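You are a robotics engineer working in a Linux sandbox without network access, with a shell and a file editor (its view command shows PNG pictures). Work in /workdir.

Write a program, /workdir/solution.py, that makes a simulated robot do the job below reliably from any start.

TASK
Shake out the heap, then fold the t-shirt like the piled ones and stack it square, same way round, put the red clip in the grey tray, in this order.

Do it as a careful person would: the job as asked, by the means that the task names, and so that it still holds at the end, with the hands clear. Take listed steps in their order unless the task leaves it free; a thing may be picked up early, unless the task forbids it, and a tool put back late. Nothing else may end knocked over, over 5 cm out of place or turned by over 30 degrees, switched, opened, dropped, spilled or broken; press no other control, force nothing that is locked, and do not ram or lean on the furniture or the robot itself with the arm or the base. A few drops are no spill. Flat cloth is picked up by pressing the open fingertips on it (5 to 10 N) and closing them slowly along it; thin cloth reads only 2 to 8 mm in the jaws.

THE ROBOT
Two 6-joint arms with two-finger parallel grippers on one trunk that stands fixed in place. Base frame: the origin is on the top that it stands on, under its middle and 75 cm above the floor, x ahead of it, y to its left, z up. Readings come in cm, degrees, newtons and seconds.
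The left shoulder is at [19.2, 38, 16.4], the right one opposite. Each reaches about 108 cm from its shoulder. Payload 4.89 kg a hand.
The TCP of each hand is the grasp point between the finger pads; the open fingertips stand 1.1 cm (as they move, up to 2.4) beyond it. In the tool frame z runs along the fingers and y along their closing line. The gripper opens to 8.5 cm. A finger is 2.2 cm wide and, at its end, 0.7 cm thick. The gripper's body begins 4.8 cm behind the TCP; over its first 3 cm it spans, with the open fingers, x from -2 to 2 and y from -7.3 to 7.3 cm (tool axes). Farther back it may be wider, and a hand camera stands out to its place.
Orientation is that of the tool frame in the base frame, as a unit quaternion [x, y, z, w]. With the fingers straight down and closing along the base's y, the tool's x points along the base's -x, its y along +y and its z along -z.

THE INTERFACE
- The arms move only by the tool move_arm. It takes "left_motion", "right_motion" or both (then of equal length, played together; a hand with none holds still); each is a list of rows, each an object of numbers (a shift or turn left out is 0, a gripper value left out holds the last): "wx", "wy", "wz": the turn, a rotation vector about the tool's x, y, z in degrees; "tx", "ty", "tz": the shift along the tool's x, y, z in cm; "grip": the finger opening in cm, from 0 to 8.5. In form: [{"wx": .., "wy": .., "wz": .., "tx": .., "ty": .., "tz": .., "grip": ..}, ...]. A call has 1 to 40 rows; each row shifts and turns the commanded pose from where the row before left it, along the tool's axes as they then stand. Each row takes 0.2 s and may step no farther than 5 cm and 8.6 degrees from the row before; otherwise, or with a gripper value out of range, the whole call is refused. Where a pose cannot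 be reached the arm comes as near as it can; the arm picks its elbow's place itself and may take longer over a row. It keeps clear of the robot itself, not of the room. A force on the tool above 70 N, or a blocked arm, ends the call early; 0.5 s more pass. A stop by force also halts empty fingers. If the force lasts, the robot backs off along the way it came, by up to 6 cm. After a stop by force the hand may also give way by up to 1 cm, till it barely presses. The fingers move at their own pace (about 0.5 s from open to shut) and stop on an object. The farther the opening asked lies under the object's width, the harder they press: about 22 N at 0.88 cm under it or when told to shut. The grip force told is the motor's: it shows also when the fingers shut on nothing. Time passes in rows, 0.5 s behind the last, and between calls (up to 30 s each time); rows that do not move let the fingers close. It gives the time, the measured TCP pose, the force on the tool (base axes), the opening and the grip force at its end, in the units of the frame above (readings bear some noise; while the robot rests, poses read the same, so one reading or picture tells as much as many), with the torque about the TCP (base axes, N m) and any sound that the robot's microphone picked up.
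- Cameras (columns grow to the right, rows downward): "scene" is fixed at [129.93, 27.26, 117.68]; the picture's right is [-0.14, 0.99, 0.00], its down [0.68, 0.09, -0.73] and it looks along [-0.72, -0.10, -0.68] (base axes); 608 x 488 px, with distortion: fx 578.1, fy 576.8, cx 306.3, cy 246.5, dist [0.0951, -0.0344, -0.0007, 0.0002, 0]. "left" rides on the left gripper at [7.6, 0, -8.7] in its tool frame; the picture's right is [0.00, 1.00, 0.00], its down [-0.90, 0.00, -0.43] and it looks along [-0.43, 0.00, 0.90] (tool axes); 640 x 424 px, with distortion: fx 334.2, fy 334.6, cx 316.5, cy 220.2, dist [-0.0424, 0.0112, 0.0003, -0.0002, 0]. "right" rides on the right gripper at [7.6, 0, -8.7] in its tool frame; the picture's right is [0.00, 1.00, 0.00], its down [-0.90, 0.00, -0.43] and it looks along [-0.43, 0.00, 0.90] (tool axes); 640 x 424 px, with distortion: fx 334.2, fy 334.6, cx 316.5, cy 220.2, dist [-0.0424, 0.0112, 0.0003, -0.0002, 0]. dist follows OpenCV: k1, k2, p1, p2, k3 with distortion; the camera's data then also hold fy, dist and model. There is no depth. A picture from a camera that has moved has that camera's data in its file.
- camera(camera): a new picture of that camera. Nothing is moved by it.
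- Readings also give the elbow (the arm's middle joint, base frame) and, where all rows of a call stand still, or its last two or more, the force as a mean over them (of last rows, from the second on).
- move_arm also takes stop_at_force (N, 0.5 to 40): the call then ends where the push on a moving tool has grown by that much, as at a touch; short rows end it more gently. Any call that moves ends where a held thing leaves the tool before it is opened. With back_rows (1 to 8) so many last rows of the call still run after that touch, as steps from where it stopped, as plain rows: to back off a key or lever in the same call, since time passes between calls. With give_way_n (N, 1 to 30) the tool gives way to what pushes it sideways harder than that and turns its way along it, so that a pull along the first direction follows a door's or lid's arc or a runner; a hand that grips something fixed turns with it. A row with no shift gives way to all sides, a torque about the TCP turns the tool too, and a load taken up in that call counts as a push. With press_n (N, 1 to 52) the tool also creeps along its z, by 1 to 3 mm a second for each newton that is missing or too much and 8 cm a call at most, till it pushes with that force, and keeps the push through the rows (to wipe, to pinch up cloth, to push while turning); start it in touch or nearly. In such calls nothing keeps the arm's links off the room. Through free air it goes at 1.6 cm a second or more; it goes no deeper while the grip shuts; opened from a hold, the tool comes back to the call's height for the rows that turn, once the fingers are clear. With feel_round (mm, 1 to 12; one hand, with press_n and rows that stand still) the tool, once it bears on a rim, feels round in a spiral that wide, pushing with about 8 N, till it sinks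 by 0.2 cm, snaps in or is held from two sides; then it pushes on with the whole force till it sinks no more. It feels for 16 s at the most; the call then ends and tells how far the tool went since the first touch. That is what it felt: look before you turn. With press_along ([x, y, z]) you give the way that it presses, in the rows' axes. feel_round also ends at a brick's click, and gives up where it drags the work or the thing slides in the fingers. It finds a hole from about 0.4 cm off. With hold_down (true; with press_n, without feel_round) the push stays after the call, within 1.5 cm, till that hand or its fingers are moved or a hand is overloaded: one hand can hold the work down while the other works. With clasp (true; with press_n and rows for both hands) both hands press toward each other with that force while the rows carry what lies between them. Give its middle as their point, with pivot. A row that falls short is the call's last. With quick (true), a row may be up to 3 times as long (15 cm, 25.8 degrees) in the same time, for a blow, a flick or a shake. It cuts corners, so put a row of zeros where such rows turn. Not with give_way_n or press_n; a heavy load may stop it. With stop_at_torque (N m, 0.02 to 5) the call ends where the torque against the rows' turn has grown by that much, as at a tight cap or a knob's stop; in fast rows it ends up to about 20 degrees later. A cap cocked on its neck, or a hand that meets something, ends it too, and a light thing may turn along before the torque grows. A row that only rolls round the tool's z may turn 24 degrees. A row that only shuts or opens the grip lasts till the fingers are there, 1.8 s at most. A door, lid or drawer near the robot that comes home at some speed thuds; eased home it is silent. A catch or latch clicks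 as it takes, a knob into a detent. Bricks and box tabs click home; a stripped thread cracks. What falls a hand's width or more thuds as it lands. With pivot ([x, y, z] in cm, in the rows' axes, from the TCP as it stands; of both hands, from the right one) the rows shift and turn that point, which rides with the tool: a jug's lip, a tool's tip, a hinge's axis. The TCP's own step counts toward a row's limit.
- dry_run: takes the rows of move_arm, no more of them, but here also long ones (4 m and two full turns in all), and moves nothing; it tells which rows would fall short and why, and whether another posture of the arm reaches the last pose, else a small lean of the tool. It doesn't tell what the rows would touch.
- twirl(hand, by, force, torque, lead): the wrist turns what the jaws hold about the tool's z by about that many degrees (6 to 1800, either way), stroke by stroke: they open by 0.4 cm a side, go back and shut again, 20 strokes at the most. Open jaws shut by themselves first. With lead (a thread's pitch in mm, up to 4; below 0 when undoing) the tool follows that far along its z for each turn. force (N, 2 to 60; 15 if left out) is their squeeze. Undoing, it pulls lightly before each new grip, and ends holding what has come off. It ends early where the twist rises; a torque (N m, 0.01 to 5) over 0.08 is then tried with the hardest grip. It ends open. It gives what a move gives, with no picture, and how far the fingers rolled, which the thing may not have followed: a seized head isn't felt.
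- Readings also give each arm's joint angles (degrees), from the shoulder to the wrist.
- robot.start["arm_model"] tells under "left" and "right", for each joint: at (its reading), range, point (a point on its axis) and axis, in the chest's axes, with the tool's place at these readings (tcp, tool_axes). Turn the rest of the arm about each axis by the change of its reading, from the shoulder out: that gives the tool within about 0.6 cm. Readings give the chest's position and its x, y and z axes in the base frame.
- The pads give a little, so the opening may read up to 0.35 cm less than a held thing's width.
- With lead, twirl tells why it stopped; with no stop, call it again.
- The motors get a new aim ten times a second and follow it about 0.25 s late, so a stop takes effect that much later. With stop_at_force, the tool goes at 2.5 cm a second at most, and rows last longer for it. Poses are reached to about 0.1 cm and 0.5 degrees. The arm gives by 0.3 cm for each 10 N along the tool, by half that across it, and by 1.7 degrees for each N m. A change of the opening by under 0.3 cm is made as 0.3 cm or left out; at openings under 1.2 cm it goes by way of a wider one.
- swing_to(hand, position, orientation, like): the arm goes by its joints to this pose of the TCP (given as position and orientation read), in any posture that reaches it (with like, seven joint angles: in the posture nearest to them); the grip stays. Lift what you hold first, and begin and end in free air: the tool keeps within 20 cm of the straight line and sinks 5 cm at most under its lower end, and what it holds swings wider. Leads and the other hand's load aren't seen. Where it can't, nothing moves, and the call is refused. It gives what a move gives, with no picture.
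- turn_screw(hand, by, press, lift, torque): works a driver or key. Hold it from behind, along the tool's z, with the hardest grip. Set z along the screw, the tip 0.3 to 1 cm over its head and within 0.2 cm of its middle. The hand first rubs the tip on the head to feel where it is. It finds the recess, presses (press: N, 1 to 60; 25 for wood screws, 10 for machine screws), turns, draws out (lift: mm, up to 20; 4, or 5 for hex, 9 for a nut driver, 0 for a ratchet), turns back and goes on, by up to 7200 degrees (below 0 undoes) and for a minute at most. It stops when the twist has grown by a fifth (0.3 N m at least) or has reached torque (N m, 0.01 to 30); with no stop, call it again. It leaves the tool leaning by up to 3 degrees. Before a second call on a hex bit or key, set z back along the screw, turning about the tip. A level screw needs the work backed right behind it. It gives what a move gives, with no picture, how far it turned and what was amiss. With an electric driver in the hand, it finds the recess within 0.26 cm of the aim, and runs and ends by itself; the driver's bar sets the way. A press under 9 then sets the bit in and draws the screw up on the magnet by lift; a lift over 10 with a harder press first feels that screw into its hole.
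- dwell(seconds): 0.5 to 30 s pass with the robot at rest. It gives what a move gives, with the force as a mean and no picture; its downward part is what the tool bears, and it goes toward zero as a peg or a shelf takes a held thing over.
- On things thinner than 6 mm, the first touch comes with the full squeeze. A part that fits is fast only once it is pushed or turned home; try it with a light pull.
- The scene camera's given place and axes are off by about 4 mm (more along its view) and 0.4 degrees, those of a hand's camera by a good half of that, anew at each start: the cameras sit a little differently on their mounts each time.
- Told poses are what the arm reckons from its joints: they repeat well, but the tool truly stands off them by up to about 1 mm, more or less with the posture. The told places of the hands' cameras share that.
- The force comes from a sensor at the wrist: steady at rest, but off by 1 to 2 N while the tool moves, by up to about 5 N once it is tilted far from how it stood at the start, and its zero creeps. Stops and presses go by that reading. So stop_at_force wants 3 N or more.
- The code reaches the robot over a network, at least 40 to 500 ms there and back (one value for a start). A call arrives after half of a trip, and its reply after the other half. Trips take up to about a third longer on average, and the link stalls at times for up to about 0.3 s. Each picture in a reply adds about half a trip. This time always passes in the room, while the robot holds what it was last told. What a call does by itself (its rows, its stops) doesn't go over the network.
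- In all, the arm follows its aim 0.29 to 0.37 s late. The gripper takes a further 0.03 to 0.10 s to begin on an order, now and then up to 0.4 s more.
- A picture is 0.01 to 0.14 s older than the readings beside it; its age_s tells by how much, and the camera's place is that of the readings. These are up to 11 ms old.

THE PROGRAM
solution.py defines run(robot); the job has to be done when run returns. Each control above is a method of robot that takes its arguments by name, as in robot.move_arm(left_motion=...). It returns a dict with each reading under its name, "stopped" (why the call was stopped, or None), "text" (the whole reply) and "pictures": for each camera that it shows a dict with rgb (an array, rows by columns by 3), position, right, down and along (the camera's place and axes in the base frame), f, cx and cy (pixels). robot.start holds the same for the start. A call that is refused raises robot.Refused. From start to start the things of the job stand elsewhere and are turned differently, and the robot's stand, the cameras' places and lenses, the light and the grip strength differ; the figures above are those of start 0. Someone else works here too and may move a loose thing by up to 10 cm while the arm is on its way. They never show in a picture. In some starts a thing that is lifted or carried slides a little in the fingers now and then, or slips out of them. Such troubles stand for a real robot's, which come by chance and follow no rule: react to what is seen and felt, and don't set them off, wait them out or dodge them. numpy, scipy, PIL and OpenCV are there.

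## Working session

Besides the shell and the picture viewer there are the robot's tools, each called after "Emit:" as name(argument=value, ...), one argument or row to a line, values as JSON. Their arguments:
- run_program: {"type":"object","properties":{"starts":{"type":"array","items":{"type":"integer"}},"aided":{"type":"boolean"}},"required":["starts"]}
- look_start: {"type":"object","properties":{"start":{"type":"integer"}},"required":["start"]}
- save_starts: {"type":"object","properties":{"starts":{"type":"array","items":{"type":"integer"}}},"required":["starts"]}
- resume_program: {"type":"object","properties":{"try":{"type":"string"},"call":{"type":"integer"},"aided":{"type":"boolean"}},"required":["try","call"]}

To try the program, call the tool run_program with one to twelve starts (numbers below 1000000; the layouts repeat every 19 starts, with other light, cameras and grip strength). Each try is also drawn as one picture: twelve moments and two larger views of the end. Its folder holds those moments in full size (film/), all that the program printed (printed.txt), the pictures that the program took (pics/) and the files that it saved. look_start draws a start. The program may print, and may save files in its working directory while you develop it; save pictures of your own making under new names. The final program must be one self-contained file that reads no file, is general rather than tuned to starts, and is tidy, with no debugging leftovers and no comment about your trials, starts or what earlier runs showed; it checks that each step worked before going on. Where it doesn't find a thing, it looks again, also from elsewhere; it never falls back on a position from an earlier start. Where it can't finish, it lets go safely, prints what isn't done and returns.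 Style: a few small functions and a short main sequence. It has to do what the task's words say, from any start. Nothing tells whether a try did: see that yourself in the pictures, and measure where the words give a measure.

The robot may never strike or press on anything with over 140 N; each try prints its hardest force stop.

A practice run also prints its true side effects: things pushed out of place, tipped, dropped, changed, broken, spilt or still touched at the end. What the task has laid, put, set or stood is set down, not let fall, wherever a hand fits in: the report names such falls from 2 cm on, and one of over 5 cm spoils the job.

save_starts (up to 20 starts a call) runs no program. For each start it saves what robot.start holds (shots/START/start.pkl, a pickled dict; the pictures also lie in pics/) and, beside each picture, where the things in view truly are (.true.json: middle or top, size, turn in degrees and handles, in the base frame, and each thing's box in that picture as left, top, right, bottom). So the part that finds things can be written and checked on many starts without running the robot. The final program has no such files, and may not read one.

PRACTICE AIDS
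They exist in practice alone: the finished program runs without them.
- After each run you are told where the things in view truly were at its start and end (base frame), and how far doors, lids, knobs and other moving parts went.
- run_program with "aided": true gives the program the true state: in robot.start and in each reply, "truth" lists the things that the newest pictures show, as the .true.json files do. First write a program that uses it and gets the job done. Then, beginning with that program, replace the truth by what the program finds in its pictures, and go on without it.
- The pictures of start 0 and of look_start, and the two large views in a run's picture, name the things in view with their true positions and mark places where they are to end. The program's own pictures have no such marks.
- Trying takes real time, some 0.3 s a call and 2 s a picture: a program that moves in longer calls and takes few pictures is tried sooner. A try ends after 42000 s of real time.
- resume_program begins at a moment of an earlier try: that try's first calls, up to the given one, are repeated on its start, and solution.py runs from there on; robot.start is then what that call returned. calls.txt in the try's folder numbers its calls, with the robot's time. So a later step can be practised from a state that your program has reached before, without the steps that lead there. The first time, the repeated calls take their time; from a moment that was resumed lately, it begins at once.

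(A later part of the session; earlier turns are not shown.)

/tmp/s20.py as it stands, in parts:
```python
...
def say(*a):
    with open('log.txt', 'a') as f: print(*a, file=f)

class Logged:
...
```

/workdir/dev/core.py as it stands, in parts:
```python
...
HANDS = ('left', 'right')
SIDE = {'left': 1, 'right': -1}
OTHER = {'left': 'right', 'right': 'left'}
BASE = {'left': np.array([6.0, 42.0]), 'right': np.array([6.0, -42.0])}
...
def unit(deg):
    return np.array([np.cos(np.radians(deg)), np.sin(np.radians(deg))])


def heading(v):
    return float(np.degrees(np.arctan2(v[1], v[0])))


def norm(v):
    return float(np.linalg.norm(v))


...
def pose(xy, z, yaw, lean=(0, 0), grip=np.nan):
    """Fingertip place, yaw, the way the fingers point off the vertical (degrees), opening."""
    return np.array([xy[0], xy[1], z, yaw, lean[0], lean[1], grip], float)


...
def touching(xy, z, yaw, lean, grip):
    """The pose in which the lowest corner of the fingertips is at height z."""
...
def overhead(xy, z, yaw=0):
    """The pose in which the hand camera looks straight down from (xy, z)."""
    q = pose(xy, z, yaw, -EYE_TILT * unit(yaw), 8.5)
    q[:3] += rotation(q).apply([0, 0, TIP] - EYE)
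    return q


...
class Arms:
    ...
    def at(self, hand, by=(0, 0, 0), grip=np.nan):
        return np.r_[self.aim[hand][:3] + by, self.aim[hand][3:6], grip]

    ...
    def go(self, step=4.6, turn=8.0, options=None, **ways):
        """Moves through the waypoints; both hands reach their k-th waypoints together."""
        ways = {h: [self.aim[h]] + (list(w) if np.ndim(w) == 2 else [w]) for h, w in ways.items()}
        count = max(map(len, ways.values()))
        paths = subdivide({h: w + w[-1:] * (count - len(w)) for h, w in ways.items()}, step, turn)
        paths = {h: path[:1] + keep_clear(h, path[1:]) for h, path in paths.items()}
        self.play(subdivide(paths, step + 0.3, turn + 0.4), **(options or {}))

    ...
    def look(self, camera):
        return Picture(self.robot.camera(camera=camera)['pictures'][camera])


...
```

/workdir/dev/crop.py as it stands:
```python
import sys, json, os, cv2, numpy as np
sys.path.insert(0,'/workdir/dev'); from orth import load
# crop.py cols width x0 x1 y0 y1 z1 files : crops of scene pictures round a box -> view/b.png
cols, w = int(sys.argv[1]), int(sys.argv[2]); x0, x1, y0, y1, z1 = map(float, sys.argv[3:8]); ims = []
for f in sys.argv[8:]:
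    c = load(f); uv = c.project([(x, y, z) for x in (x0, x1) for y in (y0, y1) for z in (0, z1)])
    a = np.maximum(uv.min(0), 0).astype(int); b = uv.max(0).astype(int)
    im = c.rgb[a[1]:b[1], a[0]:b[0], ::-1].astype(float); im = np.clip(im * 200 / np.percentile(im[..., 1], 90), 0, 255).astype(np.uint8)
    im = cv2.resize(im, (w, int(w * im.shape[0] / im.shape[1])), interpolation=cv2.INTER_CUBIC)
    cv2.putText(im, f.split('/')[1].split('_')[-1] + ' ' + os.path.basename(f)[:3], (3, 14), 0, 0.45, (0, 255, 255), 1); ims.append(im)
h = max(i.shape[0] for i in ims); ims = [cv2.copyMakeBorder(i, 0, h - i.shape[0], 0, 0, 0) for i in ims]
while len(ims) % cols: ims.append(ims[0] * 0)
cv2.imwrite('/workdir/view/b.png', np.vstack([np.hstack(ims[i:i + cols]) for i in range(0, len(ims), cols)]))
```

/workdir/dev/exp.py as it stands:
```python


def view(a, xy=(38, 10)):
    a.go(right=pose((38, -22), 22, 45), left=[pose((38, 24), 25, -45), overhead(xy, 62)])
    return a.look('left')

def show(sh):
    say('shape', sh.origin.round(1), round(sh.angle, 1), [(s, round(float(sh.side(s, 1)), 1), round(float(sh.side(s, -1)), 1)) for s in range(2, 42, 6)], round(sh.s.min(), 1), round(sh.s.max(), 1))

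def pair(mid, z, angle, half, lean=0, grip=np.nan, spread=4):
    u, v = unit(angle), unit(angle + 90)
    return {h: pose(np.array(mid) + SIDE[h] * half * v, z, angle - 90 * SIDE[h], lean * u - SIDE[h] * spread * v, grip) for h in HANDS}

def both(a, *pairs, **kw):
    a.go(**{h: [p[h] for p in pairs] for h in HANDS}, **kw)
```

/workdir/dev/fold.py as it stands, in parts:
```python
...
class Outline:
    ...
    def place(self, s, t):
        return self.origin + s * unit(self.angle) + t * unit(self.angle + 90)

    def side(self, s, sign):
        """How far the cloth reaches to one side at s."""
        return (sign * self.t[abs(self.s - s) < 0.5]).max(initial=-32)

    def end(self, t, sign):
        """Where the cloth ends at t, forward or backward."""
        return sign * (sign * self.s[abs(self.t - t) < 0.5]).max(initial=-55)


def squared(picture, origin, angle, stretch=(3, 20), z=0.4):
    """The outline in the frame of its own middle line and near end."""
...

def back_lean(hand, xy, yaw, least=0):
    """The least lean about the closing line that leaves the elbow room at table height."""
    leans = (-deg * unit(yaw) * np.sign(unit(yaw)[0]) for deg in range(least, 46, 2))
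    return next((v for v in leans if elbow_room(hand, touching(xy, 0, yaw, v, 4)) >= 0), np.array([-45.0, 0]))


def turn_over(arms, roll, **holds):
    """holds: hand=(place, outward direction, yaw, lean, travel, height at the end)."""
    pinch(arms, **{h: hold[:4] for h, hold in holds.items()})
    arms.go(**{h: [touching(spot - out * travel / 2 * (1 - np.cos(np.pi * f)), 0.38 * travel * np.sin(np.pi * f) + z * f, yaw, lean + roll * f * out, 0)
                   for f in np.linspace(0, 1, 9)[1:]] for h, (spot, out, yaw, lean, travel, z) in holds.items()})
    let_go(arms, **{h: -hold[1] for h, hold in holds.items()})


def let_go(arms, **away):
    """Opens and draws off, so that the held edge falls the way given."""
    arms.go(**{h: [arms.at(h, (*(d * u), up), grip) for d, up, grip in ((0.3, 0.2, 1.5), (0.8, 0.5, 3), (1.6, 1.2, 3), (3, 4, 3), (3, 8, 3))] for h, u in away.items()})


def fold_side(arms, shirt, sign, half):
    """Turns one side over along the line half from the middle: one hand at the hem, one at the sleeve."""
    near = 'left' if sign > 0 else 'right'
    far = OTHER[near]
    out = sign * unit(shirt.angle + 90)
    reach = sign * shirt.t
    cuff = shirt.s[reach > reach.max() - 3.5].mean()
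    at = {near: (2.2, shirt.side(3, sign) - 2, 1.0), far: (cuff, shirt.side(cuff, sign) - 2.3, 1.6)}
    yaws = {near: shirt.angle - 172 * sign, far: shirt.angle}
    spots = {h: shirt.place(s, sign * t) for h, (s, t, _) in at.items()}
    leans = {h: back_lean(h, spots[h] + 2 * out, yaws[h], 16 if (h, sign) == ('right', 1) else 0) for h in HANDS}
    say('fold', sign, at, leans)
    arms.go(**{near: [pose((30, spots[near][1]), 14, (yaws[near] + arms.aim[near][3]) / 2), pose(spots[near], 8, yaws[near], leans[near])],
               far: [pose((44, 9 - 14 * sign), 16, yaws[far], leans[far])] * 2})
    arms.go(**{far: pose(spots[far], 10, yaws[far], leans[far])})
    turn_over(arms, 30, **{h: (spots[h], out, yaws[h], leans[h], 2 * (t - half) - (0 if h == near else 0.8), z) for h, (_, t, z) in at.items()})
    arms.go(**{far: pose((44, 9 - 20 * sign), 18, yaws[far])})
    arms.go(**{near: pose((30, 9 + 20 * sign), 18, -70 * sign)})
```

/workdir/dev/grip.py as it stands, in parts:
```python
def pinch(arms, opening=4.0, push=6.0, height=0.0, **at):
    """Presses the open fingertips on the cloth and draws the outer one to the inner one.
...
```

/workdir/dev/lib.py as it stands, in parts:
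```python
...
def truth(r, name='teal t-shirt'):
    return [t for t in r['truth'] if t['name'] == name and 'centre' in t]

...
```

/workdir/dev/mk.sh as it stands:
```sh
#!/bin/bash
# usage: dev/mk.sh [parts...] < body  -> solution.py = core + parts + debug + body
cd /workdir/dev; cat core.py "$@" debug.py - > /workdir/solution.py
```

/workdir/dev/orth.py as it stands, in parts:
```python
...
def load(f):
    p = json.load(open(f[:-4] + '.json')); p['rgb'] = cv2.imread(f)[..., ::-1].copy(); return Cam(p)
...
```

```bash
cd /workdir
python3 - <<'EOF'
s=open('dev/fold.py').read()
a=s.index('def back_lean'); b=s.index('def turn_over'); c=s.index('def fold_side')
s=s[:a]+s[b:c]+'''def fold_side(arms, shirt, sign, half):
    """Turns one side over along the line half from the middle: one hand at the hem, one at the sleeve."""
    near = 'left' if sign > 0 else 'right'
    far = OTHER[near]
    out = sign * unit(shirt.angle + 90)
    reach = sign * shirt.t
    cuff = shirt.s[reach > reach.max() - 3.5].mean()
    holds = {}
    for hand, s, inset, spare, z in ((near, 2.2, 2.0, 0.0, 1.0), (far, cuff, 2.3, 0.8, 1.6)):
        t = shirt.side(max(s, 3), sign) - inset
        spot = shirt.place(s, sign * t)
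        yaw = -20 if (hand, sign) == ('left', 1) else shirt.angle
        lean = -np.clip(90 - 3 * norm(spot + 2 * out - BASE[hand]), 16, 46) * unit(yaw)
        holds[hand] = Hold(spot, sign * unit(yaw + 90), yaw, lean, -(2 * (t - half) - spare) * out, z)
    say('fold', sign, holds)
    arms.go(**{near: [pose((30, holds[near].spot[1]), 14, holds[near].yaw, holds[near].lean), holds[near].above(8)],
               far: pose((44, 9 - 14 * sign), 16, holds[far].yaw, holds[far].lean)})
    arms.go(**{far: holds[far].above(10)})
    turn_over(arms, 30, holds)
    arms.go(**{far: pose((44, 9 - 20 * sign), 18, 0)})
    arms.go(**{near: pose((32, 9 + 16 * sign), 18, 0)})


def fold_half(arms, shirt, crease):
    """Turns the hem end over along the line crease from the hem."""
    u = unit(shirt.angle)
    holds = {}
    for hand in HANDS:
        t = SIDE[hand] * 6.2
        spot = shirt.place(2.5, t)
        spot = spot + max(0, 13.2 - spot[0]) * u
        s = (spot - shirt.origin) @ u
        holds[hand] = Hold(spot, -u, shirt.angle - 90 * SIDE[hand], np.array([0.0, 4 * (hand == 'left')]), (2 * (crease - s) - 3) * u, 2.2)
    arms.go(**{h: [pose((30, 9 + 12 * SIDE[h]), 16, hold.yaw), hold.above(8)] for h, hold in holds.items()})
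    turn_over(arms, 45, holds)
'''
s=s.replace(s[s.index('def turn_over'):s.index('def let_go')],'''class Hold(NamedTuple):
    """A pinch: the inner finger's place, the way to the outer one, the tool's yaw and lean; and where it is carried."""
    spot: np.ndarray
    out: np.ndarray
    yaw: float
    lean: np.ndarray
    travel: np.ndarray = None
    z: float = 0.0

    def above(self, z):
        return pose(self.spot + 2 * self.out, z, self.yaw, self.lean)


def turn_over(arms, roll, holds):
    """Pinches an edge with both hands and carries it over in a low arc."""
    pinch(arms, **{h: hold[:4] for h, hold in holds.items()})
    ways = {h: unit(heading(hold.travel)) for h, hold in holds.items()}
    arms.go(**{h: [touching(k.spot + k.travel * (1 - np.cos(np.pi * f)) / 2, 0.38 * norm(k.travel) * np.sin(np.pi * f) + k.z * f,
                            k.yaw, k.lean - roll * f * ways[h], 0) for f in np.linspace(0, 1, 9)[1:]] for h, k in holds.items()})
    let_go(arms, **ways)


''')
open('dev/fold.py','w').write(s)
s=open('dev/core.py').read()
if 'NamedTuple' not in s: open('dev/core.py','w').write('from typing import NamedTuple\n\n'+s)
EOF
cat >> dev/exp.py <<'EOF'

def transfer(a, sh, c, ang):
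    u, v, w = unit(sh.angle), unit(sh.angle + 90), unit(ang)
    c = np.array(c)
    both(a, pair(sh.place(4, 0), 22, sh.angle, 9), pair(sh.place(0, 0), 10, sh.angle, 6.5, 12))
    pinch(a, opening=5.5, **{h: (sh.place(sh.end(SIDE[h] * 6.2, -1) + 3.2, SIDE[h] * 6.2), -u, sh.angle - 90 * SIDE[h], 12 * u - SIDE[h] * 4 * v) for h in HANDS})
    both(a, pair(sh.place(5, 0), 8, sh.angle, 6.2, 6), pair(sh.place(14, 0), 22, sh.angle, 6.2, -10), pair(sh.place(14, 0), 31, sh.angle, 6.2, -25))
    a.look('scene')
    both(a, pair((24, -10), 31, ang, 6.2, -35), pair(c - 11 * w, 31, ang, 6.2, -50))
    both(a, pair(c - 11 * w, 25, ang, 6.2, -50), pair(c - 4 * w, 22, ang, 6.2, -45), pair(c + 3 * w, 15, ang, 6.2, -40), pair(c + 7.5 * w, 9, ang, 6.2, -40), pair(c + 9.0 * w, 6, ang, 6.2, -40))
    let_go(a, left=w, right=w)
    a.go(left=pose((40, 10), 25, -45), right=[pose((42, -32), 25, 45), overhead((33, -28), 45)])
    a.look('right'); a.look('scene')
EOF
dev/mk.sh grip.py fold.py exp.py <<'EOF'

def run(robot):
    a = Arms(Logged(robot))
    a.go(**{h: a.at(h, (-0.3, 0, -1.0)) for h in HANDS})
    let_go(a, left=np.array([-0.6, 0]), right=np.array([-0.6, 0]))
    a.go(**{h: pose((25, 9 + 16 * SIDE[h]), 15, -90 * SIDE[h]) for h in HANDS})
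    sh = squared(view(a), (10, 9), 0); show(sh)
    a.go(left=pose((42, 24), 25, 0))
    fold_side(a, sh, -1, 9.4)
    fold_side(a, sh, 1, 9.4)
    sh = squared(view(a), sh.origin, sh.angle, (3, 36), 0.8); show(sh)
    a.go(left=pose((38, 24), 25, -45))
    fold_half(a, sh, 20)
    sh = squared(view(a), sh.place(20, 0), sh.angle, (2, 16), 1.2); show(sh)
    transfer(a, sh, (28.8, -29.5), -4)
EOF
```

```text
(no output)
```

Emit:
resume_program(
  try="022_start5",
  call=41,
  aided=true,
)

```text
start 5: the program ran to its end; ended at 175 s after 47 calls; force stops 0; side effects: none; picture: runs/029_start5/film.png
truly, at the start (base frame, cm): teal t-shirt middle [26.9, 10.1, 3.7], its own corners (two of the hem, then the upper outer ends) [[18.9, 10.1, 0.2], [26.3, 11.3, 0.1], [31.8, 0.7, 0.1], [21.5, 18.3, 0.1]], the middle of its top edge [35.2, 8.8, 0.5], 19% lying open; red clip middle [34.6, 49.0, 1.6], turned 120.0 degrees; grey tray top [34.0, 38.6, 1.0], turned 4.0 degrees; clip tray middle [34.0, 38.6, 2.0], turned 4.0 degrees; returns board middle [29.6, 43.5, 0.3], turned 97.0 degrees; washcloth middle [17.0, 59.8, 2.2], its own corners [[18.1, 64.6, 0.3], [10.9, 55.8, 0.3], [20.4, 57.7, 3.9], [26.3, 66.8, 0.3]], 28% lying open; folded teal t-shirt middle [28.8, -29.5, 3.7], turned 86.0 degrees; folded teal t-shirt middle [28.9, -28.3, 1.6], turned 84.0 degrees; stock board middle [29.5, -29.1, 0.3], turned 85.0 degrees
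truly, at the end (base frame, cm): teal t-shirt middle [30.4, -29.3, 6.1], its own corners (two of the hem, then the upper outer ends) [[28.1, -35.2, 5.9], [28.8, -17.6, 3.5], [27.7, -27.0, 4.9], [23.0, -32.5, 4.9]], the middle of its top edge [17.3, -29.1, 4.3], 32% lying open; red clip middle [34.6, 49.0, 1.6], turned 120.0 degrees; grey tray top [34.0, 38.6, 1.0], turned 4.0 degrees; folded teal t-shirt middle [28.8, -29.5, 3.7], turned 86.0 degrees; folded teal t-shirt middle [28.9, -28.3, 1.6], turned 84.0 degrees; stock board middle [29.5, -29.1, 0.3], turned 85.0 degrees; clip tray middle [34.0, 38.6, 2.0], turned 4.0 degrees; left drawer of the table middle [30.2, -26.0, -9.5], slid to 0.0 (shut 0.0, open 31.0); returns board middle [29.6, 43.5, 0.3], turned 97.0 degrees
truly, parts that move: right drawer of the table slides from 0 (shut) to 310 (open) mm: 0 at the start, 0 to 0 on the way, 0 at the end; left drawer of the table slides from 0 (shut) to 310 (open) mm: 0 at the start, 0 to 0 on the way, 0 at the end; brown mailer right outer wall turns from 90 (shut) to 0 (open) degrees: -0 at the start, -0 to -0 on the way, -0 at the end; brown mailer right wall top turns from 90 (shut) to 0 (open) degrees: 0 at the start, 0 to 0 on the way, 0 at the end; brown mailer right inner wall turns from 90 (shut) to 0 (open) degrees: 0 at the start, 0 to 0 on the way, 0 at the end; brown mailer left outer wall turns from 90 (shut) to 0 (open) degrees: -0 at the start, -0 to -0 on the way, -0 at the end; brown mailer front wall turns from 90 (shut) to 0 (open) degrees: 0 at the start, 0 to 0 on the way, 0 at the end; brown mailer right front ear turns from 90 (shut) to 0 (open) degrees: -0 at the start, -0 to -0 on the way, -0 at the end
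```

```bash
cd /workdir; R=runs/029_start5; grep -v "^fold" $R/log.txt | grep "look\|shape\|([2-9][0-9]s)" | cut -c1-170; python3 dev/orth.py 3 4 56 -14 34 0.11 0.6 $(ls $R/pics/*left.png | tail -3); cp view/a.png view/l.png; python3 dev/orth.py 1 4 56 -50 -10 0.11 6 $(ls $R/pics/*right.png | tail -1); python3 -c "
import cv2,numpy as np
cv2.imwrite('view/a.png',np.hstack([cv2.imread('view/l.png'),cv2.imread('view/a.png')]))"; python3 dev/crop.py 2 500 15 52 -42 25 30 $(ls $R/pics/*scene.png | tail -2)
```

```text
[5] look left {'own_corners': [[11.3, -7.7, 0.3], [10.4, 24.6, 0.6], [44.1, 33.0, 1.0], [47.5, -9.9, 0.1]], 'neck': [52.2, 9.4, -1.2], 'lies_open': 0.97, 'top_z': 2.1}
shape [10.6  8.5] 1.1 [(2, 16.0, 16.0), (8, 15.8, 15.8), (14, 15.8, 15.8), (20, 15.8, 15.8), (26, 20.2, 17.0), (32, 24.2, 19.4), (38, 17.2, 18.0)] -0.2 43.0
[11] move t=94 (26s) L [44.5 -8.5  3. ] F[ 0. -1.  4.] w0.41 R [13.8 -5.4  2.8] F[ 0. -2.  3.] w0.32 
[12] move t=96 (29s) L [44.1  8.2  4.4] F[-0. -2.  2.] w0.41 R [13.6  5.   3.8] F[ 2. -1. -1.] w0.32 
[20] move t=113 (23s) L [13.9 21.9  2.8] F[3. 2. 5.] w0.19 R [42.6 30.9  2.8] F[0. 0. 2.] w0.27 
[21] move t=116 (26s) L [13.9 12.   3.5] F[ 3.  1. -0.] w0.19 R [43.1  5.9  4.4] F[ 1. -2.  2.] w0.27 
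[26] look left {'own_corners': [[10.9, 3.8, 1.7], [10.1, 13.2, 2.1], [43.2, 6.5, 2.8], [46.8, 7.5, 1.9]], 'neck': [52.0, 9.6, -0.8], 'lies_open': 0.54, 'top_z': 3.4}
shape [10.   8.2] 1.9 [(2, 9.4, 9.4), (8, 9.4, 9.4), (14, 9.4, 9.4), (20, 9.4, 9.4), (26, 9.2, 9.2), (32, 9.2, 9.2), (38, 9.0, 8.8)] -0.6 43.4
[31] move t=139 (22s) L [13.2 14.3  2.9] F[-2.  0.  6.] w0.43 R [13.2  2.2  2.8] F[-1. -1.  5.] w0.43 
[32] move t=142 (47s) L [45.1 15.4  4.6] F[2. 0. 1.] w0.41 R [46.1  3.3  4.5] F[ 1. -2.  0.] w0.41 
[35] look left {'own_corners': [[46.8, 5.7, 1.3], [47.2, 14.9, 1.5], [42.7, 6.2, 2.2], [46.3, 7.4, 1.7]], 'neck': [51.7, 9.6, -0.4], 'lies_open': 0.3, 'top_z': 4.2}
shape [29.   8.6] 3.3 [(2, 9.6, 9.6), (8, 9.6, 9.6), (14, 9.4, 9.6), (20, 8.8, 8.8), (26, -32.0, -32.0), (32, -32.0, -32.0), (38, -32.0, -32.0)] -0.2 23.8
[39] move t=160 (29s) L [31.5 15.   3. ] F[-5. -1. 14.] w0.73 R [32.   2.5  3.1] F[-2. -1. 10.] w0.84 
[40] move t=162 (32s) L [43.5 15.7 33.3] F[1. 0. 0.] w0.68 R [44.4  3.1 33.3] F[ 1. -0. -2.] w0.76 
[41] look scene {'own_corners': [[44.1, 3.5, 15.6], [43.0, 17.3, 15.0], [44.7, 7.3, 17.1], [44.2, 7.0, 14.1]], 'neck': [41.7, 10.0, 9.1], 'lies_open': 0.08, 'top_z': 33.2
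[42] move t=165 (42s) L [ 20.  -22.7  32.5] F[ 2. -0.  1.] w0.68 R [ 19.4 -35.1  32.6] F[ 2. -2. -1.] w0.76 
[43] move t=168 (50s) L [ 39.8 -24.    7.9] F[ 1. -0.  4.] w0.68 R [ 39.1 -36.5   8. ] F[-0. -1.  6.] w0.81 
[44] move t=170 (34s) L [ 42.8 -24.2  15.9] F[1. 0. 0.] w2.97 R [ 42.1 -36.7  15.9] F[ 2. -2. -0.] w3.00 
[46] look right {'own_corners': [[28.1, -35.2, 5.9], [28.8, -17.6, 3.5], [27.7, -27.0, 4.9], [23.0, -32.5, 4.9]], 'neck': [17.3, -29.1, 4.3], 'lies_open': 0.32, 'top_z': 
[47] look scene {'own_corners': [[28.1, -35.2, 5.9], [28.8, -17.6, 3.5], [27.7, -27.0, 4.9], [23.0, -32.5, 4.9]], 'neck': [17.3, -29.1, 4.3], 'lies_open': 0.32, 'top_z': 
```

View /workdir/view/a.png

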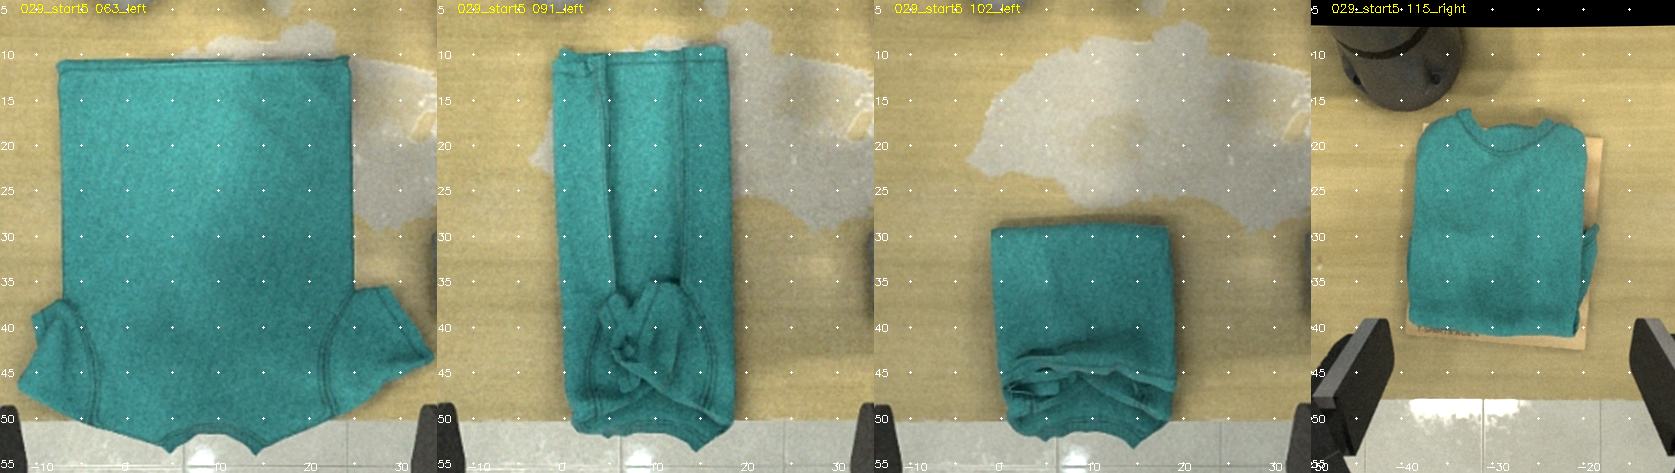

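View /workdir/view/b.png

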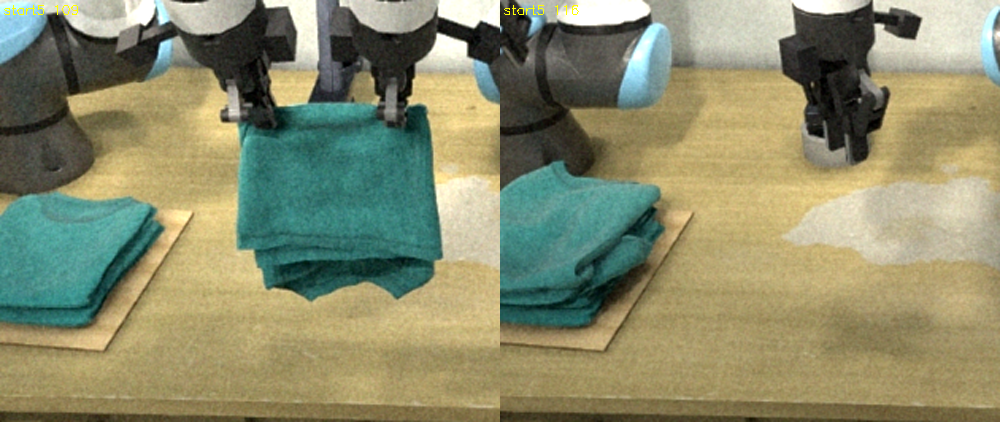

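```bash
cd /workdir
python3 - <<'EOF'
import pickle,numpy as np
for s in range(19):
    d=pickle.load(open(f'shots/{s}/start.pkl','rb'))
    print(s,np.round(d['left_position']),np.round(d['right_position']),np.round(d['left_orientation'],1),np.round(d['right_orientation'],1))
EOF
dev/mk.sh <<'EOF'

def run(robot):
    import json
    a = Arms(Logged(robot)); truth = {}
    def look(c):
        r = robot.camera(camera=c)
        for t in r.get('truth', []):
            if 'centre' in t: truth[t['name'] + str(round(t['centre'][2]))] = t
    a.go(left=[pose((40, min(a.aim['left'][1], 58)), 32, 0), overhead((38, 32), 62)], right=[pose((46, -28), 32, 0), overhead((36, -22), 55)])
    look('left'); look('right'); look('scene')
    pile = truth['folded teal t-shirt4']['centre']; tray = truth['clip tray2']['centre']; clip = truth['red clip2']['centre']
    m = (np.array(tray[:2]) + clip[:2]) / 2
    a.go(right=overhead((pile[0] + 3, pile[1]), 42), left=overhead((m[0] + 4, m[1]), 36))
    look('left'); look('right')
    json.dump(truth, open('truth.json', 'w'))
EOF
```

```text
0 [27. 66. 31.] [ 65. -28.  27.] [0. 1. 0. 0.] [0. 1. 0. 0.]
1 [42. 45. 31.] [39.  0. 37.] [ 0.  1.  0. -0.] [0. 1. 0. 0.]
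2 [16. 67. 38.] [39.  4. 36.] [0. 1. 0. 0.] [0. 1. 0. 0.]
3 [16. 67. 34.] [39.  3. 33.] [0. 1. 0. 0.] [0. 1. 0. 0.]
4 [13. 65. 31.] [47.  2. 32.] [0. 1. 0. 0.] [0. 1. 0. 0.]
5 [40. 46. 35.] [47.  2. 27.] [0. 1. 0. 0.] [-0.  1.  0.  0.]
6 [14. 66. 30.] [38.  7. 38.] [-0.  1.  0.  0.] [0. 1. 0. 0.]
7 [13. 65. 31.] [38.  6. 30.] [ 0.  1.  0. -0.] [ 0.  1. -0.  0.]
8 [15. 66. 27.] [47.  9. 36.] [ 0.  1. -0.  0.] [0. 1. 0. 0.]
9 [25. 65. 37.] [56.  2. 31.] [0. 1. 0. 0.] [-0.  1.  0.  0.]
10 [43. 65. 30.] [39.  4. 30.] [-0.  1.  0.  0.] [ 0.  1. -0. -0.]
11 [35. 49. 28.] [47.  9. 34.] [0. 1. 0. 0.] [0. 1. 0. 0.]
12 [27. 66. 29.] [ 65. -28.  29.] [0. 1. 0. 0.] [0. 1. 0. 0.]
13 [14. 66. 27.] [39.  3. 34.] [0. 1. 0. 0.] [0. 1. 0. 0.]
14 [14. 66. 33.] [47.  5. 27.] [0. 1. 0. 0.] [-0.  1.  0.  0.]
15 [41. 48. 28.] [47.  1. 33.] [0. 1. 0. 0.] [0. 1. 0. 0.]
16 [25. 65. 36.] [38.  5. 29.] [ 0.  1. -0.  0.] [0. 1. 0. 0.]
17 [41. 44. 34.] [47.  3. 27.] [0. 1. 0. 0.] [0. 1. 0. 0.]
18 [36. 53. 30.] [56.  1. 30.] [0. 1. 0. 0.] [0. 1. 0. 0.]
```

Emit:
run_program(
  starts=[22,23,25,27,28,29,30,31,33,34,36,37],
  aided=true,
)

```text
start 22: the program crashed; ended at 4 s after 4 calls; force stops 0; side effects: none; picture: runs/030_start22/film.png
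truly, at the start (base frame, cm): teal t-shirt middle [26.1, 19.9, 3.7], its own corners (two of the hem, then the upper outer ends) [[34.1, 19.9, 0.2], [26.7, 18.7, 0.1], [21.2, 29.3, 0.1], [31.5, 11.7, 0.1]], the middle of its top edge [17.8, 21.2, 0.5], 19% lying open; red clip middle [42.4, 58.2, 1.5], turned -142.0 degrees; grey tray top [27.0, 52.1, 1.0], turned 29.0 degrees; washcloth middle [17.0, 69.8, 2.2], its own corners [[18.1, 74.6, 0.3], [10.9, 65.8, 0.3], [20.4, 67.7, 3.9], [26.3, 76.8, 0.3]], 28% lying open; clip tray middle [27.0, 52.1, 2.0], turned 29.0 degrees; returns board middle [30.5, 55.0, 0.3], turned 90.0 degrees; folded teal t-shirt middle [26.1, -19.7, 3.7], turned 97.0 degrees; folded teal t-shirt middle [25.9, -19.3, 1.6], turned 95.0 degrees; stock board middle [26.8, -19.1, 0.3], turned 96.0 degrees
truly, at the end (base frame, cm): teal t-shirt middle [26.1, 19.9, 3.7], its own corners (two of the hem, then the upper outer ends) [[34.1, 19.9, 0.2], [26.7, 18.7, 0.1], [21.2, 29.3, 0.1], [31.5, 11.7, 0.1]], the middle of its top edge [17.8, 21.2, 0.5], 19% lying open; red clip middle [42.4, 58.2, 1.5], turned -142.0 degrees; grey tray top [27.0, 52.1, 1.0], turned 29.0 degrees; folded teal t-shirt middle [26.1, -19.7, 3.7], turned 97.0 degrees; folded teal t-shirt middle [25.9, -19.3, 1.6], turned 95.0 degrees
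Traceback (most recent call last):
  File "solution.py", line 245, in run
    pile = truth['folded teal t-shirt4']['centre']; tray = truth['clip tray2']['centre']; clip = truth['red clip2']['centre']
                                                           ~~~~~^^^^^^^^^^^^^^
KeyError: 'clip tray2'

start 23: the program crashed; ended at 4 s after 4 calls; force stops 0; side effects: none; picture: runs/030_start23/film.png
truly, at the start (base frame, cm): teal t-shirt middle [37.8, 67.1, 3.7], its own corners (two of the hem, then the upper outer ends) [[37.3, 75.0, 0.2], [38.9, 67.8, 0.1], [28.8, 61.6, 0.1], [45.7, 73.1, 0.2]], the middle of its top edge [37.1, 58.7, 0.5], 19% lying open; red clip middle [36.5, 50.5, 1.6], turned 0.0 degrees; grey tray top [24.8, 44.6, 1.0], turned -17.0 degrees; washcloth middle [12.0, 64.8, 2.2], its own corners [[13.1, 69.6, 0.3], [5.9, 60.8, 0.3], [15.4, 62.7, 3.9], [21.3, 71.8, 0.3]], 28% lying open; clip tray middle [24.8, 44.6, 2.0], turned -17.0 degrees; returns board middle [27.0, 47.2, 0.3], turned 101.0 degrees
truly, at the end (base frame, cm): teal t-shirt middle [37.8, 67.1, 3.7], its own corners (two of the hem, then the upper outer ends) [[37.3, 75.0, 0.2], [38.9, 67.8, 0.1], [28.8, 61.6, 0.1], [45.7, 73.1, 0.2]], the middle of its top edge [37.1, 58.7, 0.5], 19% lying open; red clip middle [36.5, 50.5, 1.6], turned 0.0 degrees; grey tray top [24.8, 44.6, 1.0], turned -17.0 degrees; folded teal t-shirt middle [26.3, -20.9, 3.7], turned 103.0 degrees; folded teal t-shirt middle [26.1, -20.7, 1.6], turned 101.0 degrees
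Traceback (most recent call last):
  File "solution.py", line 245, in run
    pile = truth['folded teal t-shirt4']['centre']; tray = truth['clip tray2']['centre']; clip = truth['red clip2']['centre']
                                                           ~~~~~^^^^^^^^^^^^^^
KeyError: 'clip tray2'

start 25: the program crashed; ended at 4 s after 4 calls; force stops 0; side effects: none; picture: runs/030_start25/film.png
truly, at the start (base frame, cm): teal t-shirt middle [26.1, 9.9, 3.7], its own corners (two of the hem, then the upper outer ends) [[34.1, 9.9, 0.2], [26.7, 8.7, 0.1], [21.2, 19.3, 0.1], [31.5, 1.7, 0.1]], the middle of its top edge [17.8, 11.2, 0.5], 19% lying open; red clip middle [33.3, 49.0, 1.6], turned -85.0 degrees; grey tray top [25.3, 45.0, 1.0], turned 90.0 degrees; washcloth middle [17.0, 59.8, 2.2], its own corners [[18.1, 64.6, 0.3], [10.9, 55.8, 0.3], [20.4, 57.7, 3.9], [26.3, 66.8, 0.3]], 28% lying open; clip tray middle [25.3, 45.0, 2.0], turned 90.0 degrees; returns board middle [30.5, 45.0, 0.3], turned 90.0 degrees
truly, at the end (base frame, cm): teal t-shirt middle [26.1, 9.9, 3.7], its own corners (two of the hem, then the upper outer ends) [[34.1, 9.9, 0.2], [26.7, 8.7, 0.1], [21.2, 19.3, 0.1], [31.5, 1.7, 0.1]], the middle of its top edge [17.8, 11.2, 0.5], 19% lying open; red clip middle [33.3, 49.0, 1.6], turned -85.0 degrees; grey tray top [25.3, 45.0, 1.0], turned 90.0 degrees; folded teal t-shirt middle [30.5, -30.1, 3.7], turned 84.0 degrees; folded teal t-shirt middle [30.7, -28.8, 1.6], turned 82.0 degrees; stock board middle [31.2, -29.7, 0.3], turned 83.0 degrees
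Traceback (most recent call last):
  File "solution.py", line 245, in run
    pile = truth['folded teal t-shirt4']['centre']; tray = truth['clip tray2']['centre']; clip = truth['red clip2']['centre']
                                                           ~~~~~^^^^^^^^^^^^^^
KeyError: 'clip tray2'

start 27: the program crashed; ended at 5 s after 4 calls; force stops 0; side effects: none; picture: runs/030_start27/film.png
truly, at the start (base frame, cm): teal t-shirt middle [26.9, 20.1, 3.7], its own corners (two of the hem, then the upper outer ends) [[18.9, 20.1, 0.2], [26.3, 21.3, 0.1], [31.8, 10.7, 0.1], [21.5, 28.3, 0.1]], the middle of its top edge [35.2, 18.8, 0.5], 19% lying open; red clip middle [40.3, 61.9, 1.4], turned -10.0 degrees; grey tray top [30.1, 49.2, 1.0], turned 164.0 degrees; clip tray middle [30.1, 49.2, 2.0], turned 164.0 degrees; returns board middle [30.5, 55.0, 0.3], turned 90.0 degrees; washcloth middle [17.0, 69.8, 2.2], its own corners [[18.1, 74.6, 0.3], [10.9, 65.8, 0.3], [20.4, 67.7, 3.9], [26.3, 76.8, 0.3]], 28% lying open; folded teal t-shirt middle [28.5, -18.5, 3.7], turned 72.0 degrees; right drawer of the table middle [30.2, 44.0, -9.5], slid to 0.0 (shut 0.0, open 31.0); folded teal t-shirt middle [29.0, -17.9, 1.6], turned 70.0 degrees; stock board middle [29.3, -18.3, 0.3], turned 71.0 degrees
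truly, at the end (base frame, cm): teal t-shirt middle [26.9, 20.1, 3.7], its own corners (two of the hem, then the upper outer ends) [[18.9, 20.1, 0.2], [26.3, 21.3, 0.1], [31.8, 10.7, 0.1], [21.5, 28.3, 0.1]], the middle of its top edge [35.2, 18.8, 0.5], 19% lying open; red clip middle [40.3, 61.9, 1.4], turned -10.0 degrees; grey tray top [30.1, 49.2, 1.0], turned 164.0 degrees; folded teal t-shirt middle [28.5, -18.5, 3.7], turned 72.0 degrees; folded teal t-shirt middle [29.0, -17.9, 1.6], turned 70.0 degrees; stock board middle [29.3, -18.3, 0.3], turned 71.0 degrees
truly, parts that move: right drawer of the table slides from 0 (shut) to 310 (open) mm: 0 at the start, 0 to 0 on the way, 0 at the end
Traceback (most recent call last):
  File "solution.py", line 245, in run
    pile = truth['folded teal t-shirt4']['centre']; tray = truth['clip tray2']['centre']; clip = truth['red clip2']['centre']
                                                           ~~~~~^^^^^^^^^^^^^^
KeyError: 'clip tray2'

start 28: the program crashed; ended at 4 s after 4 calls; force stops 0; side effects: none; picture: runs/030_start28/film.png
truly, at the start (base frame, cm): teal t-shirt middle [26.9, 10.1, 3.7], its own corners (two of the hem, then the upper outer ends) [[18.9, 10.1, 0.2], [26.3, 11.3, 0.1], [31.8, 0.7, 0.1], [21.5, 18.3, 0.1]], the middle of its top edge [35.2, 8.8, 0.5], 19% lying open; red clip middle [31.2, 51.6, 1.5], turned -27.0 degrees; grey tray top [26.9, 41.9, 1.0], turned -1.0 degrees; washcloth middle [17.0, 59.8, 2.2], its own corners [[18.1, 64.6, 0.3], [10.9, 55.8, 0.3], [20.4, 57.7, 3.9], [26.3, 66.8, 0.3]], 28% lying open; returns board middle [30.5, 45.0, 0.3], turned 90.0 degrees; clip tray middle [26.9, 41.9, 2.0], turned -1.0 degrees
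truly, at the end (base frame, cm): teal t-shirt middle [26.9, 10.1, 3.7], its own corners (two of the hem, then the upper outer ends) [[18.9, 10.1, 0.2], [26.3, 11.3, 0.1], [31.8, 0.7, 0.1], [21.5, 18.3, 0.1]], the middle of its top edge [35.2, 8.8, 0.5], 19% lying open; red clip middle [31.2, 51.6, 1.5], turned -27.0 degrees; grey tray top [26.9, 41.9, 1.0], turned -1.0 degrees; folded teal t-shirt middle [29.6, -27.1, 3.7], turned 104.0 degrees; folded teal t-shirt middle [29.4, -26.9, 1.6], turned 101.0 degrees; stock board middle [30.2, -26.5, 0.3], turned 103.0 degrees
Traceback (most recent call last):
  File "solution.py", line 245, in run
    pile = truth['folded teal t-shirt4']['centre']; tray = truth['clip tray2']['centre']; clip = truth['red clip2']['centre']
                                                           ~~~~~^^^^^^^^^^^^^^
KeyError: 'clip tray2'

start 29: the program crashed; ended at 6 s after 4 calls; force stops 0; side effects: none; picture: runs/030_start29/film.png
truly, at the start (base frame, cm): teal t-shirt middle [26.9, 10.1, 3.7], its own corners (two of the hem, then the upper outer ends) [[18.9, 10.1, 0.2], [26.3, 11.3, 0.1], [31.8, 0.7, 0.1], [21.5, 18.3, 0.1]], the middle of its top edge [35.2, 8.8, 0.5], 19% lying open; red clip middle [33.1, 50.9, 1.6], turned 79.0 degrees; grey tray top [32.9, 39.8, 1.0], turned -22.0 degrees; washcloth middle [17.0, 59.8, 2.2], its own corners [[18.1, 64.6, 0.3], [10.9, 55.8, 0.3], [20.4, 57.7, 3.9], [26.3, 66.8, 0.3]], 28% lying open; returns board middle [29.6, 45.3, 0.3], turned 89.0 degrees; clip tray middle [32.9, 39.8, 2.0], turned -22.0 degrees
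truly, at the end (base frame, cm): teal t-shirt middle [26.9, 10.1, 3.7], its own corners (two of the hem, then the upper outer ends) [[18.9, 10.1, 0.2], [26.3, 11.3, 0.1], [31.8, 0.7, 0.1], [21.5, 18.3, 0.1]], the middle of its top edge [35.2, 8.8, 0.5], 19% lying open; red clip middle [33.1, 50.9, 1.6], turned 79.0 degrees; grey tray top [32.9, 39.8, 1.0], turned -22.0 degrees; folded teal t-shirt middle [27.6, -30.4, 3.7], turned 95.0 degrees; folded teal t-shirt middle [27.4, -29.9, 1.6], turned 93.0 degrees
Traceback (most recent call last):
  File "solution.py", line 245, in run
    pile = truth['folded teal t-shirt4']['centre']; tray = truth['clip tray2']['centre']; clip = truth['red clip2']['centre']
                                                           ~~~~~^^^^^^^^^^^^^^
KeyError: 'clip tray2'

start 30: the program crashed; ended at 4 s after 4 calls; force stops 0; side effects: none; picture: runs/030_start30/film.png
truly, at the start (base frame, cm): teal t-shirt middle [26.9, 15.1, 3.7], its own corners (two of the hem, then the upper outer ends) [[18.9, 15.2, 0.2], [26.2, 16.3, 0.1], [31.8, 5.8, 0.1], [21.5, 23.4, 0.1]], the middle of its top edge [35.2, 13.8, 0.5], 19% lying open; red clip middle [42.3, 54.4, 1.4], turned -78.0 degrees; grey tray top [26.1, 47.3, 1.0], turned 100.0 degrees; washcloth middle [16.9, 64.8, 2.2], its own corners [[18.1, 69.6, 0.3], [10.9, 60.8, 0.3], [20.4, 62.7, 3.9], [26.3, 71.8, 0.3]], 28% lying open; clip tray middle [26.1, 47.3, 2.0], turned 100.0 degrees; returns board middle [31.2, 48.3, 0.3], turned 100.0 degrees; folded teal t-shirt middle [29.8, -20.1, 3.7], turned 92.0 degrees; folded teal t-shirt middle [29.9, -19.4, 1.6], turned 90.0 degrees
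truly, at the end (base frame, cm): teal t-shirt middle [26.9, 15.1, 3.7], its own corners (two of the hem, then the upper outer ends) [[18.9, 15.2, 0.2], [26.2, 16.3, 0.1], [31.8, 5.8, 0.1], [21.5, 23.4, 0.1]], the middle of its top edge [35.2, 13.8, 0.5], 19% lying open; red clip middle [42.3, 54.4, 1.4], turned -78.0 degrees; grey tray top [26.1, 47.3, 1.0], turned 100.0 degrees; folded teal t-shirt middle [29.8, -20.1, 3.7], turned 92.0 degrees; folded teal t-shirt middle [29.9, -19.4, 1.6], turned 90.0 degrees; stock board middle [30.5, -19.6, 0.3], turned 91.0 degrees
Traceback (most recent call last):
  File "solution.py", line 245, in run
    pile = truth['folded teal t-shirt4']['centre']; tray = truth['clip tray2']['centre']; clip = truth['red clip2']['centre']
                                                           ~~~~~^^^^^^^^^^^^^^
KeyError: 'clip tray2'

start 31: the program crashed; ended at 4 s after 4 calls; force stops 0; side effects: none; picture: runs/030_start31/film.png
truly, at the start (base frame, cm): teal t-shirt middle [26.9, 10.1, 3.7], its own corners (two of the hem, then the upper outer ends) [[18.9, 10.1, 0.2], [26.3, 11.3, 0.1], [31.8, 0.7, 0.1], [21.5, 18.3, 0.1]], the middle of its top edge [35.2, 8.8, 0.5], 19% lying open; red clip middle [31.6, 48.8, 1.6], turned 83.0 degrees; grey tray top [21.4, 43.1, 1.0], turned 96.0 degrees; washcloth middle [17.0, 59.8, 2.2], its own corners [[18.1, 64.6, 0.3], [10.9, 55.8, 0.3], [20.4, 57.7, 3.9], [26.3, 66.8, 0.3]], 28% lying open; clip tray middle [21.4, 43.1, 2.0], turned 96.0 degrees; returns board middle [26.6, 43.7, 0.3], turned 96.0 degrees; stock board middle [31.2, -26.8, 0.3], turned 107.0 degrees
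truly, at the end (base frame, cm): teal t-shirt middle [26.9, 10.1, 3.7], its own corners (two of the hem, then the upper outer ends) [[18.9, 10.1, 0.2], [26.3, 11.3, 0.1], [31.8, 0.7, 0.1], [21.5, 18.3, 0.1]], the middle of its top edge [35.2, 8.8, 0.5], 19% lying open; red clip middle [31.6, 48.8, 1.6], turned 83.0 degrees; grey tray top [21.4, 43.1, 1.0], turned 96.0 degrees; folded teal t-shirt middle [30.7, -27.5, 3.7], turned 108.0 degrees; folded teal t-shirt middle [30.4, -27.0, 1.6], turned 106.0 degrees; stock board middle [31.2, -26.8, 0.3], turned 107.0 degrees
Traceback (most recent call last):
  File "solution.py", line 245, in run
    pile = truth['folded teal t-shirt4']['centre']; tray = truth['clip tray2']['centre']; clip = truth['red clip2']['centre']
                                                           ~~~~~^^^^^^^^^^^^^^
KeyError: 'clip tray2'

start 33: the program crashed; ended at 4 s after 4 calls; force stops 0; side effects: none; picture: runs/030_start33/film.png
truly, at the start (base frame, cm): teal t-shirt middle [26.9, 20.1, 3.7], its own corners (two of the hem, then the upper outer ends) [[18.9, 20.1, 0.2], [26.3, 21.3, 0.1], [31.8, 10.7, 0.1], [21.5, 28.3, 0.1]], the middle of its top edge [35.2, 18.8, 0.5], 19% lying open; red clip middle [39.2, 52.7, 1.6], turned 142.0 degrees; grey tray top [25.5, 53.9, 1.0], turned 90.0 degrees; folded teal t-shirt middle [27.7, -15.3, 3.7], turned 64.0 degrees; folded teal t-shirt middle [28.3, -15.1, 1.6], turned 62.0 degrees; returns board middle [30.7, 53.9, 0.3], turned 90.0 degrees; clip tray middle [25.5, 53.9, 2.0], turned 90.0 degrees; stock board middle [28.6, -15.2, 0.3], turned 63.0 degrees; washcloth middle [17.0, 69.8, 2.2], its own corners [[18.1, 74.6, 0.3], [10.9, 65.8, 0.3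], [20.4, 67.7, 3.9], [26.3, 76.8, 0.3]], 28% lying open; left drawer of the table middle [30.2, -16.0, -9.5], slid to 0.0 (shut 0.0, open 31.0)
truly, at the end (base frame, cm): teal t-shirt middle [26.9, 20.1, 3.7], its own corners (two of the hem, then the upper outer ends) [[18.9, 20.1, 0.2], [26.3, 21.3, 0.1], [31.8, 10.7, 0.1], [21.5, 28.3, 0.1]], the middle of its top edge [35.2, 18.8, 0.5], 19% lying open; red clip middle [39.2, 52.7, 1.6], turned 142.0 degrees; grey tray top [25.5, 53.9, 1.0], turned 90.0 degrees; folded teal t-shirt middle [27.7, -15.3, 3.7], turned 64.0 degrees; folded teal t-shirt middle [28.3, -15.1, 1.6], turned 62.0 degrees
truly, parts that move: left drawer of the table slides from 0 (shut) to 310 (open) mm: 0 at the start, 0 to 0 on the way, 0 at the end
Traceback (most recent call last):
  File "solution.py", line 245, in run
    pile = truth['folded teal t-shirt4']['centre']; tray = truth['clip tray2']['centre']; clip = truth['red clip2']['centre']
                                                           ~~~~~^^^^^^^^^^^^^^
KeyError: 'clip tray2'

start 34: the program crashed; ended at 5 s after 4 calls; force stops 0; side effects: none; picture: runs/030_start34/film.png
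truly, at the start (base frame, cm): teal t-shirt middle [26.1, 9.9, 3.7], its own corners (two of the hem, then the upper outer ends) [[34.1, 9.9, 0.2], [26.7, 8.7, 0.1], [21.2, 19.3, 0.1], [31.5, 1.7, 0.1]], the middle of its top edge [17.8, 11.2, 0.5], 19% lying open; red clip middle [38.9, 48.6, 1.6], turned 111.0 degrees; grey tray top [24.5, 44.7, 1.0], turned 85.0 degrees; returns board middle [29.7, 44.2, 0.3], turned 85.0 degrees; clip tray middle [24.5, 44.7, 2.0], turned 85.0 degrees
truly, at the end (base frame, cm): teal t-shirt middle [26.1, 9.9, 3.7], its own corners (two of the hem, then the upper outer ends) [[34.1, 9.9, 0.2], [26.7, 8.7, 0.1], [21.2, 19.3, 0.1], [31.5, 1.7, 0.1]], the middle of its top edge [17.8, 11.2, 0.5], 19% lying open; red clip middle [38.9, 48.6, 1.6], turned 111.0 degrees; grey tray top [24.5, 44.7, 1.0], turned 85.0 degrees; folded teal t-shirt middle [30.0, -30.4, 3.7], turned 92.0 degrees; folded teal t-shirt middle [30.1, -29.7, 1.6], turned 90.0 degrees
Traceback (most recent call last):
  File "solution.py", line 245, in run
    pile = truth['folded teal t-shirt4']['centre']; tray = truth['clip tray2']['centre']; clip = truth['red clip2']['centre']
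                                                           ~~~~~^^^^^^^^^^^^^^
KeyError: 'clip tray2'

start 36: the program crashed; ended at 5 s after 4 calls; force stops 0; side effects: none; picture: runs/030_start36/film.png
truly, at the start (base frame, cm): teal t-shirt middle [26.1, 19.9, 3.7], its own corners (two of the hem, then the upper outer ends) [[34.1, 19.9, 0.2], [26.7, 18.7, 0.1], [21.2, 29.3, 0.1], [31.5, 11.7, 0.1]], the middle of its top edge [17.8, 21.2, 0.5], 19% lying open; red clip middle [40.5, 61.8, 1.5], turned -3.0 degrees; grey tray top [30.4, 51.3, 1.0], turned 136.0 degrees; washcloth middle [17.0, 69.8, 2.2], its own corners [[18.1, 74.6, 0.3], [10.9, 65.8, 0.3], [20.4, 67.7, 3.9], [26.3, 76.8, 0.3]], 28% lying open; clip tray middle [30.4, 51.3, 2.0], turned 136.0 degrees; returns board middle [32.6, 55.4, 0.3], turned 89.0 degrees; folded teal t-shirt middle [29.0, -17.1, 3.7], turned 62.0 degrees; folded teal t-shirt middle [29.7, -16.9, 1.6], turned 59.0 degrees; stock board middle [29.9, -17.0, 0.3], turned 61.0 degrees
truly, at the end (base frame, cm): teal t-shirt middle [26.1, 19.9, 3.7], its own corners (two of the hem, then the upper outer ends) [[34.1, 19.9, 0.2], [26.7, 18.7, 0.1], [21.2, 29.3, 0.1], [31.5, 11.7, 0.1]], the middle of its top edge [17.8, 21.2, 0.5], 19% lying open; red clip middle [40.5, 61.8, 1.5], turned -3.0 degrees; grey tray top [30.4, 51.3, 1.0], turned 136.0 degrees; folded teal t-shirt middle [29.0, -17.1, 3.7], turned 62.0 degrees; folded teal t-shirt middle [29.7, -16.9, 1.6], turned 59.0 degrees; stock board middle [29.9, -17.0, 0.3], turned 61.0 degrees
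Traceback (most recent call last):
  File "solution.py", line 245, in run
    pile = truth['folded teal t-shirt4']['centre']; tray = truth['clip tray2']['centre']; clip = truth['red clip2']['centre']
                                                           ~~~~~^^^^^^^^^^^^^^
KeyError: 'clip tray2'

start 37: the program crashed; ended at 4 s after 4 calls; force stops 0; side effects: none; picture: runs/030_start37/film.png
truly, at the start (base frame, cm): teal t-shirt middle [26.9, 10.1, 3.7], its own corners (two of the hem, then the upper outer ends) [[18.9, 10.1, 0.2], [26.3, 11.3, 0.1], [31.8, 0.7, 0.1], [21.5, 18.3, 0.1]], the middle of its top edge [35.2, 8.8, 0.5], 19% lying open; red clip middle [39.2, 43.2, 1.6], turned -31.0 degrees; grey tray top [23.1, 43.6, 1.0], turned 90.0 degrees; returns board middle [28.3, 43.6, 0.3], turned 90.0 degrees; clip tray middle [23.1, 43.6, 2.0], turned 90.0 degrees; washcloth middle [17.0, 59.8, 2.2], its own corners [[18.1, 64.6, 0.3], [10.9, 55.8, 0.3], [20.4, 57.7, 3.9], [26.3, 66.8, 0.3]], 28% lying open; folded teal t-shirt middle [30.7, -30.1, 3.7], turned 106.0 degrees; folded teal t-shirt middle [30.5, -29.8, 1.6], turned 103.0 degrees
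truly, at the end (base frame, cm): teal t-shirt middle [26.9, 10.1, 3.7], its own corners (two of the hem, then the upper outer ends) [[18.9, 10.1, 0.2], [26.3, 11.3, 0.1], [31.8, 0.7, 0.1], [21.5, 18.3, 0.1]], the middle of its top edge [35.2, 8.8, 0.5], 19% lying open; red clip middle [39.2, 43.2, 1.6], turned -31.0 degrees; grey tray top [23.1, 43.6, 1.0], turned 90.0 degrees; folded teal t-shirt middle [30.7, -30.1, 3.7], turned 106.0 degrees; folded teal t-shirt middle [30.5, -29.8, 1.6], turned 103.0 degrees; stock board middle [31.3, -29.4, 0.3], turned 105.0 degrees
Traceback (most recent call last):
  File "solution.py", line 245, in run
    pile = truth['folded teal t-shirt4']['centre']; tray = truth['clip tray2']['centre']; clip = truth['red clip2']['centre']
                                                           ~~~~~^^^^^^^^^^^^^^
KeyError: 'clip tray2'
```

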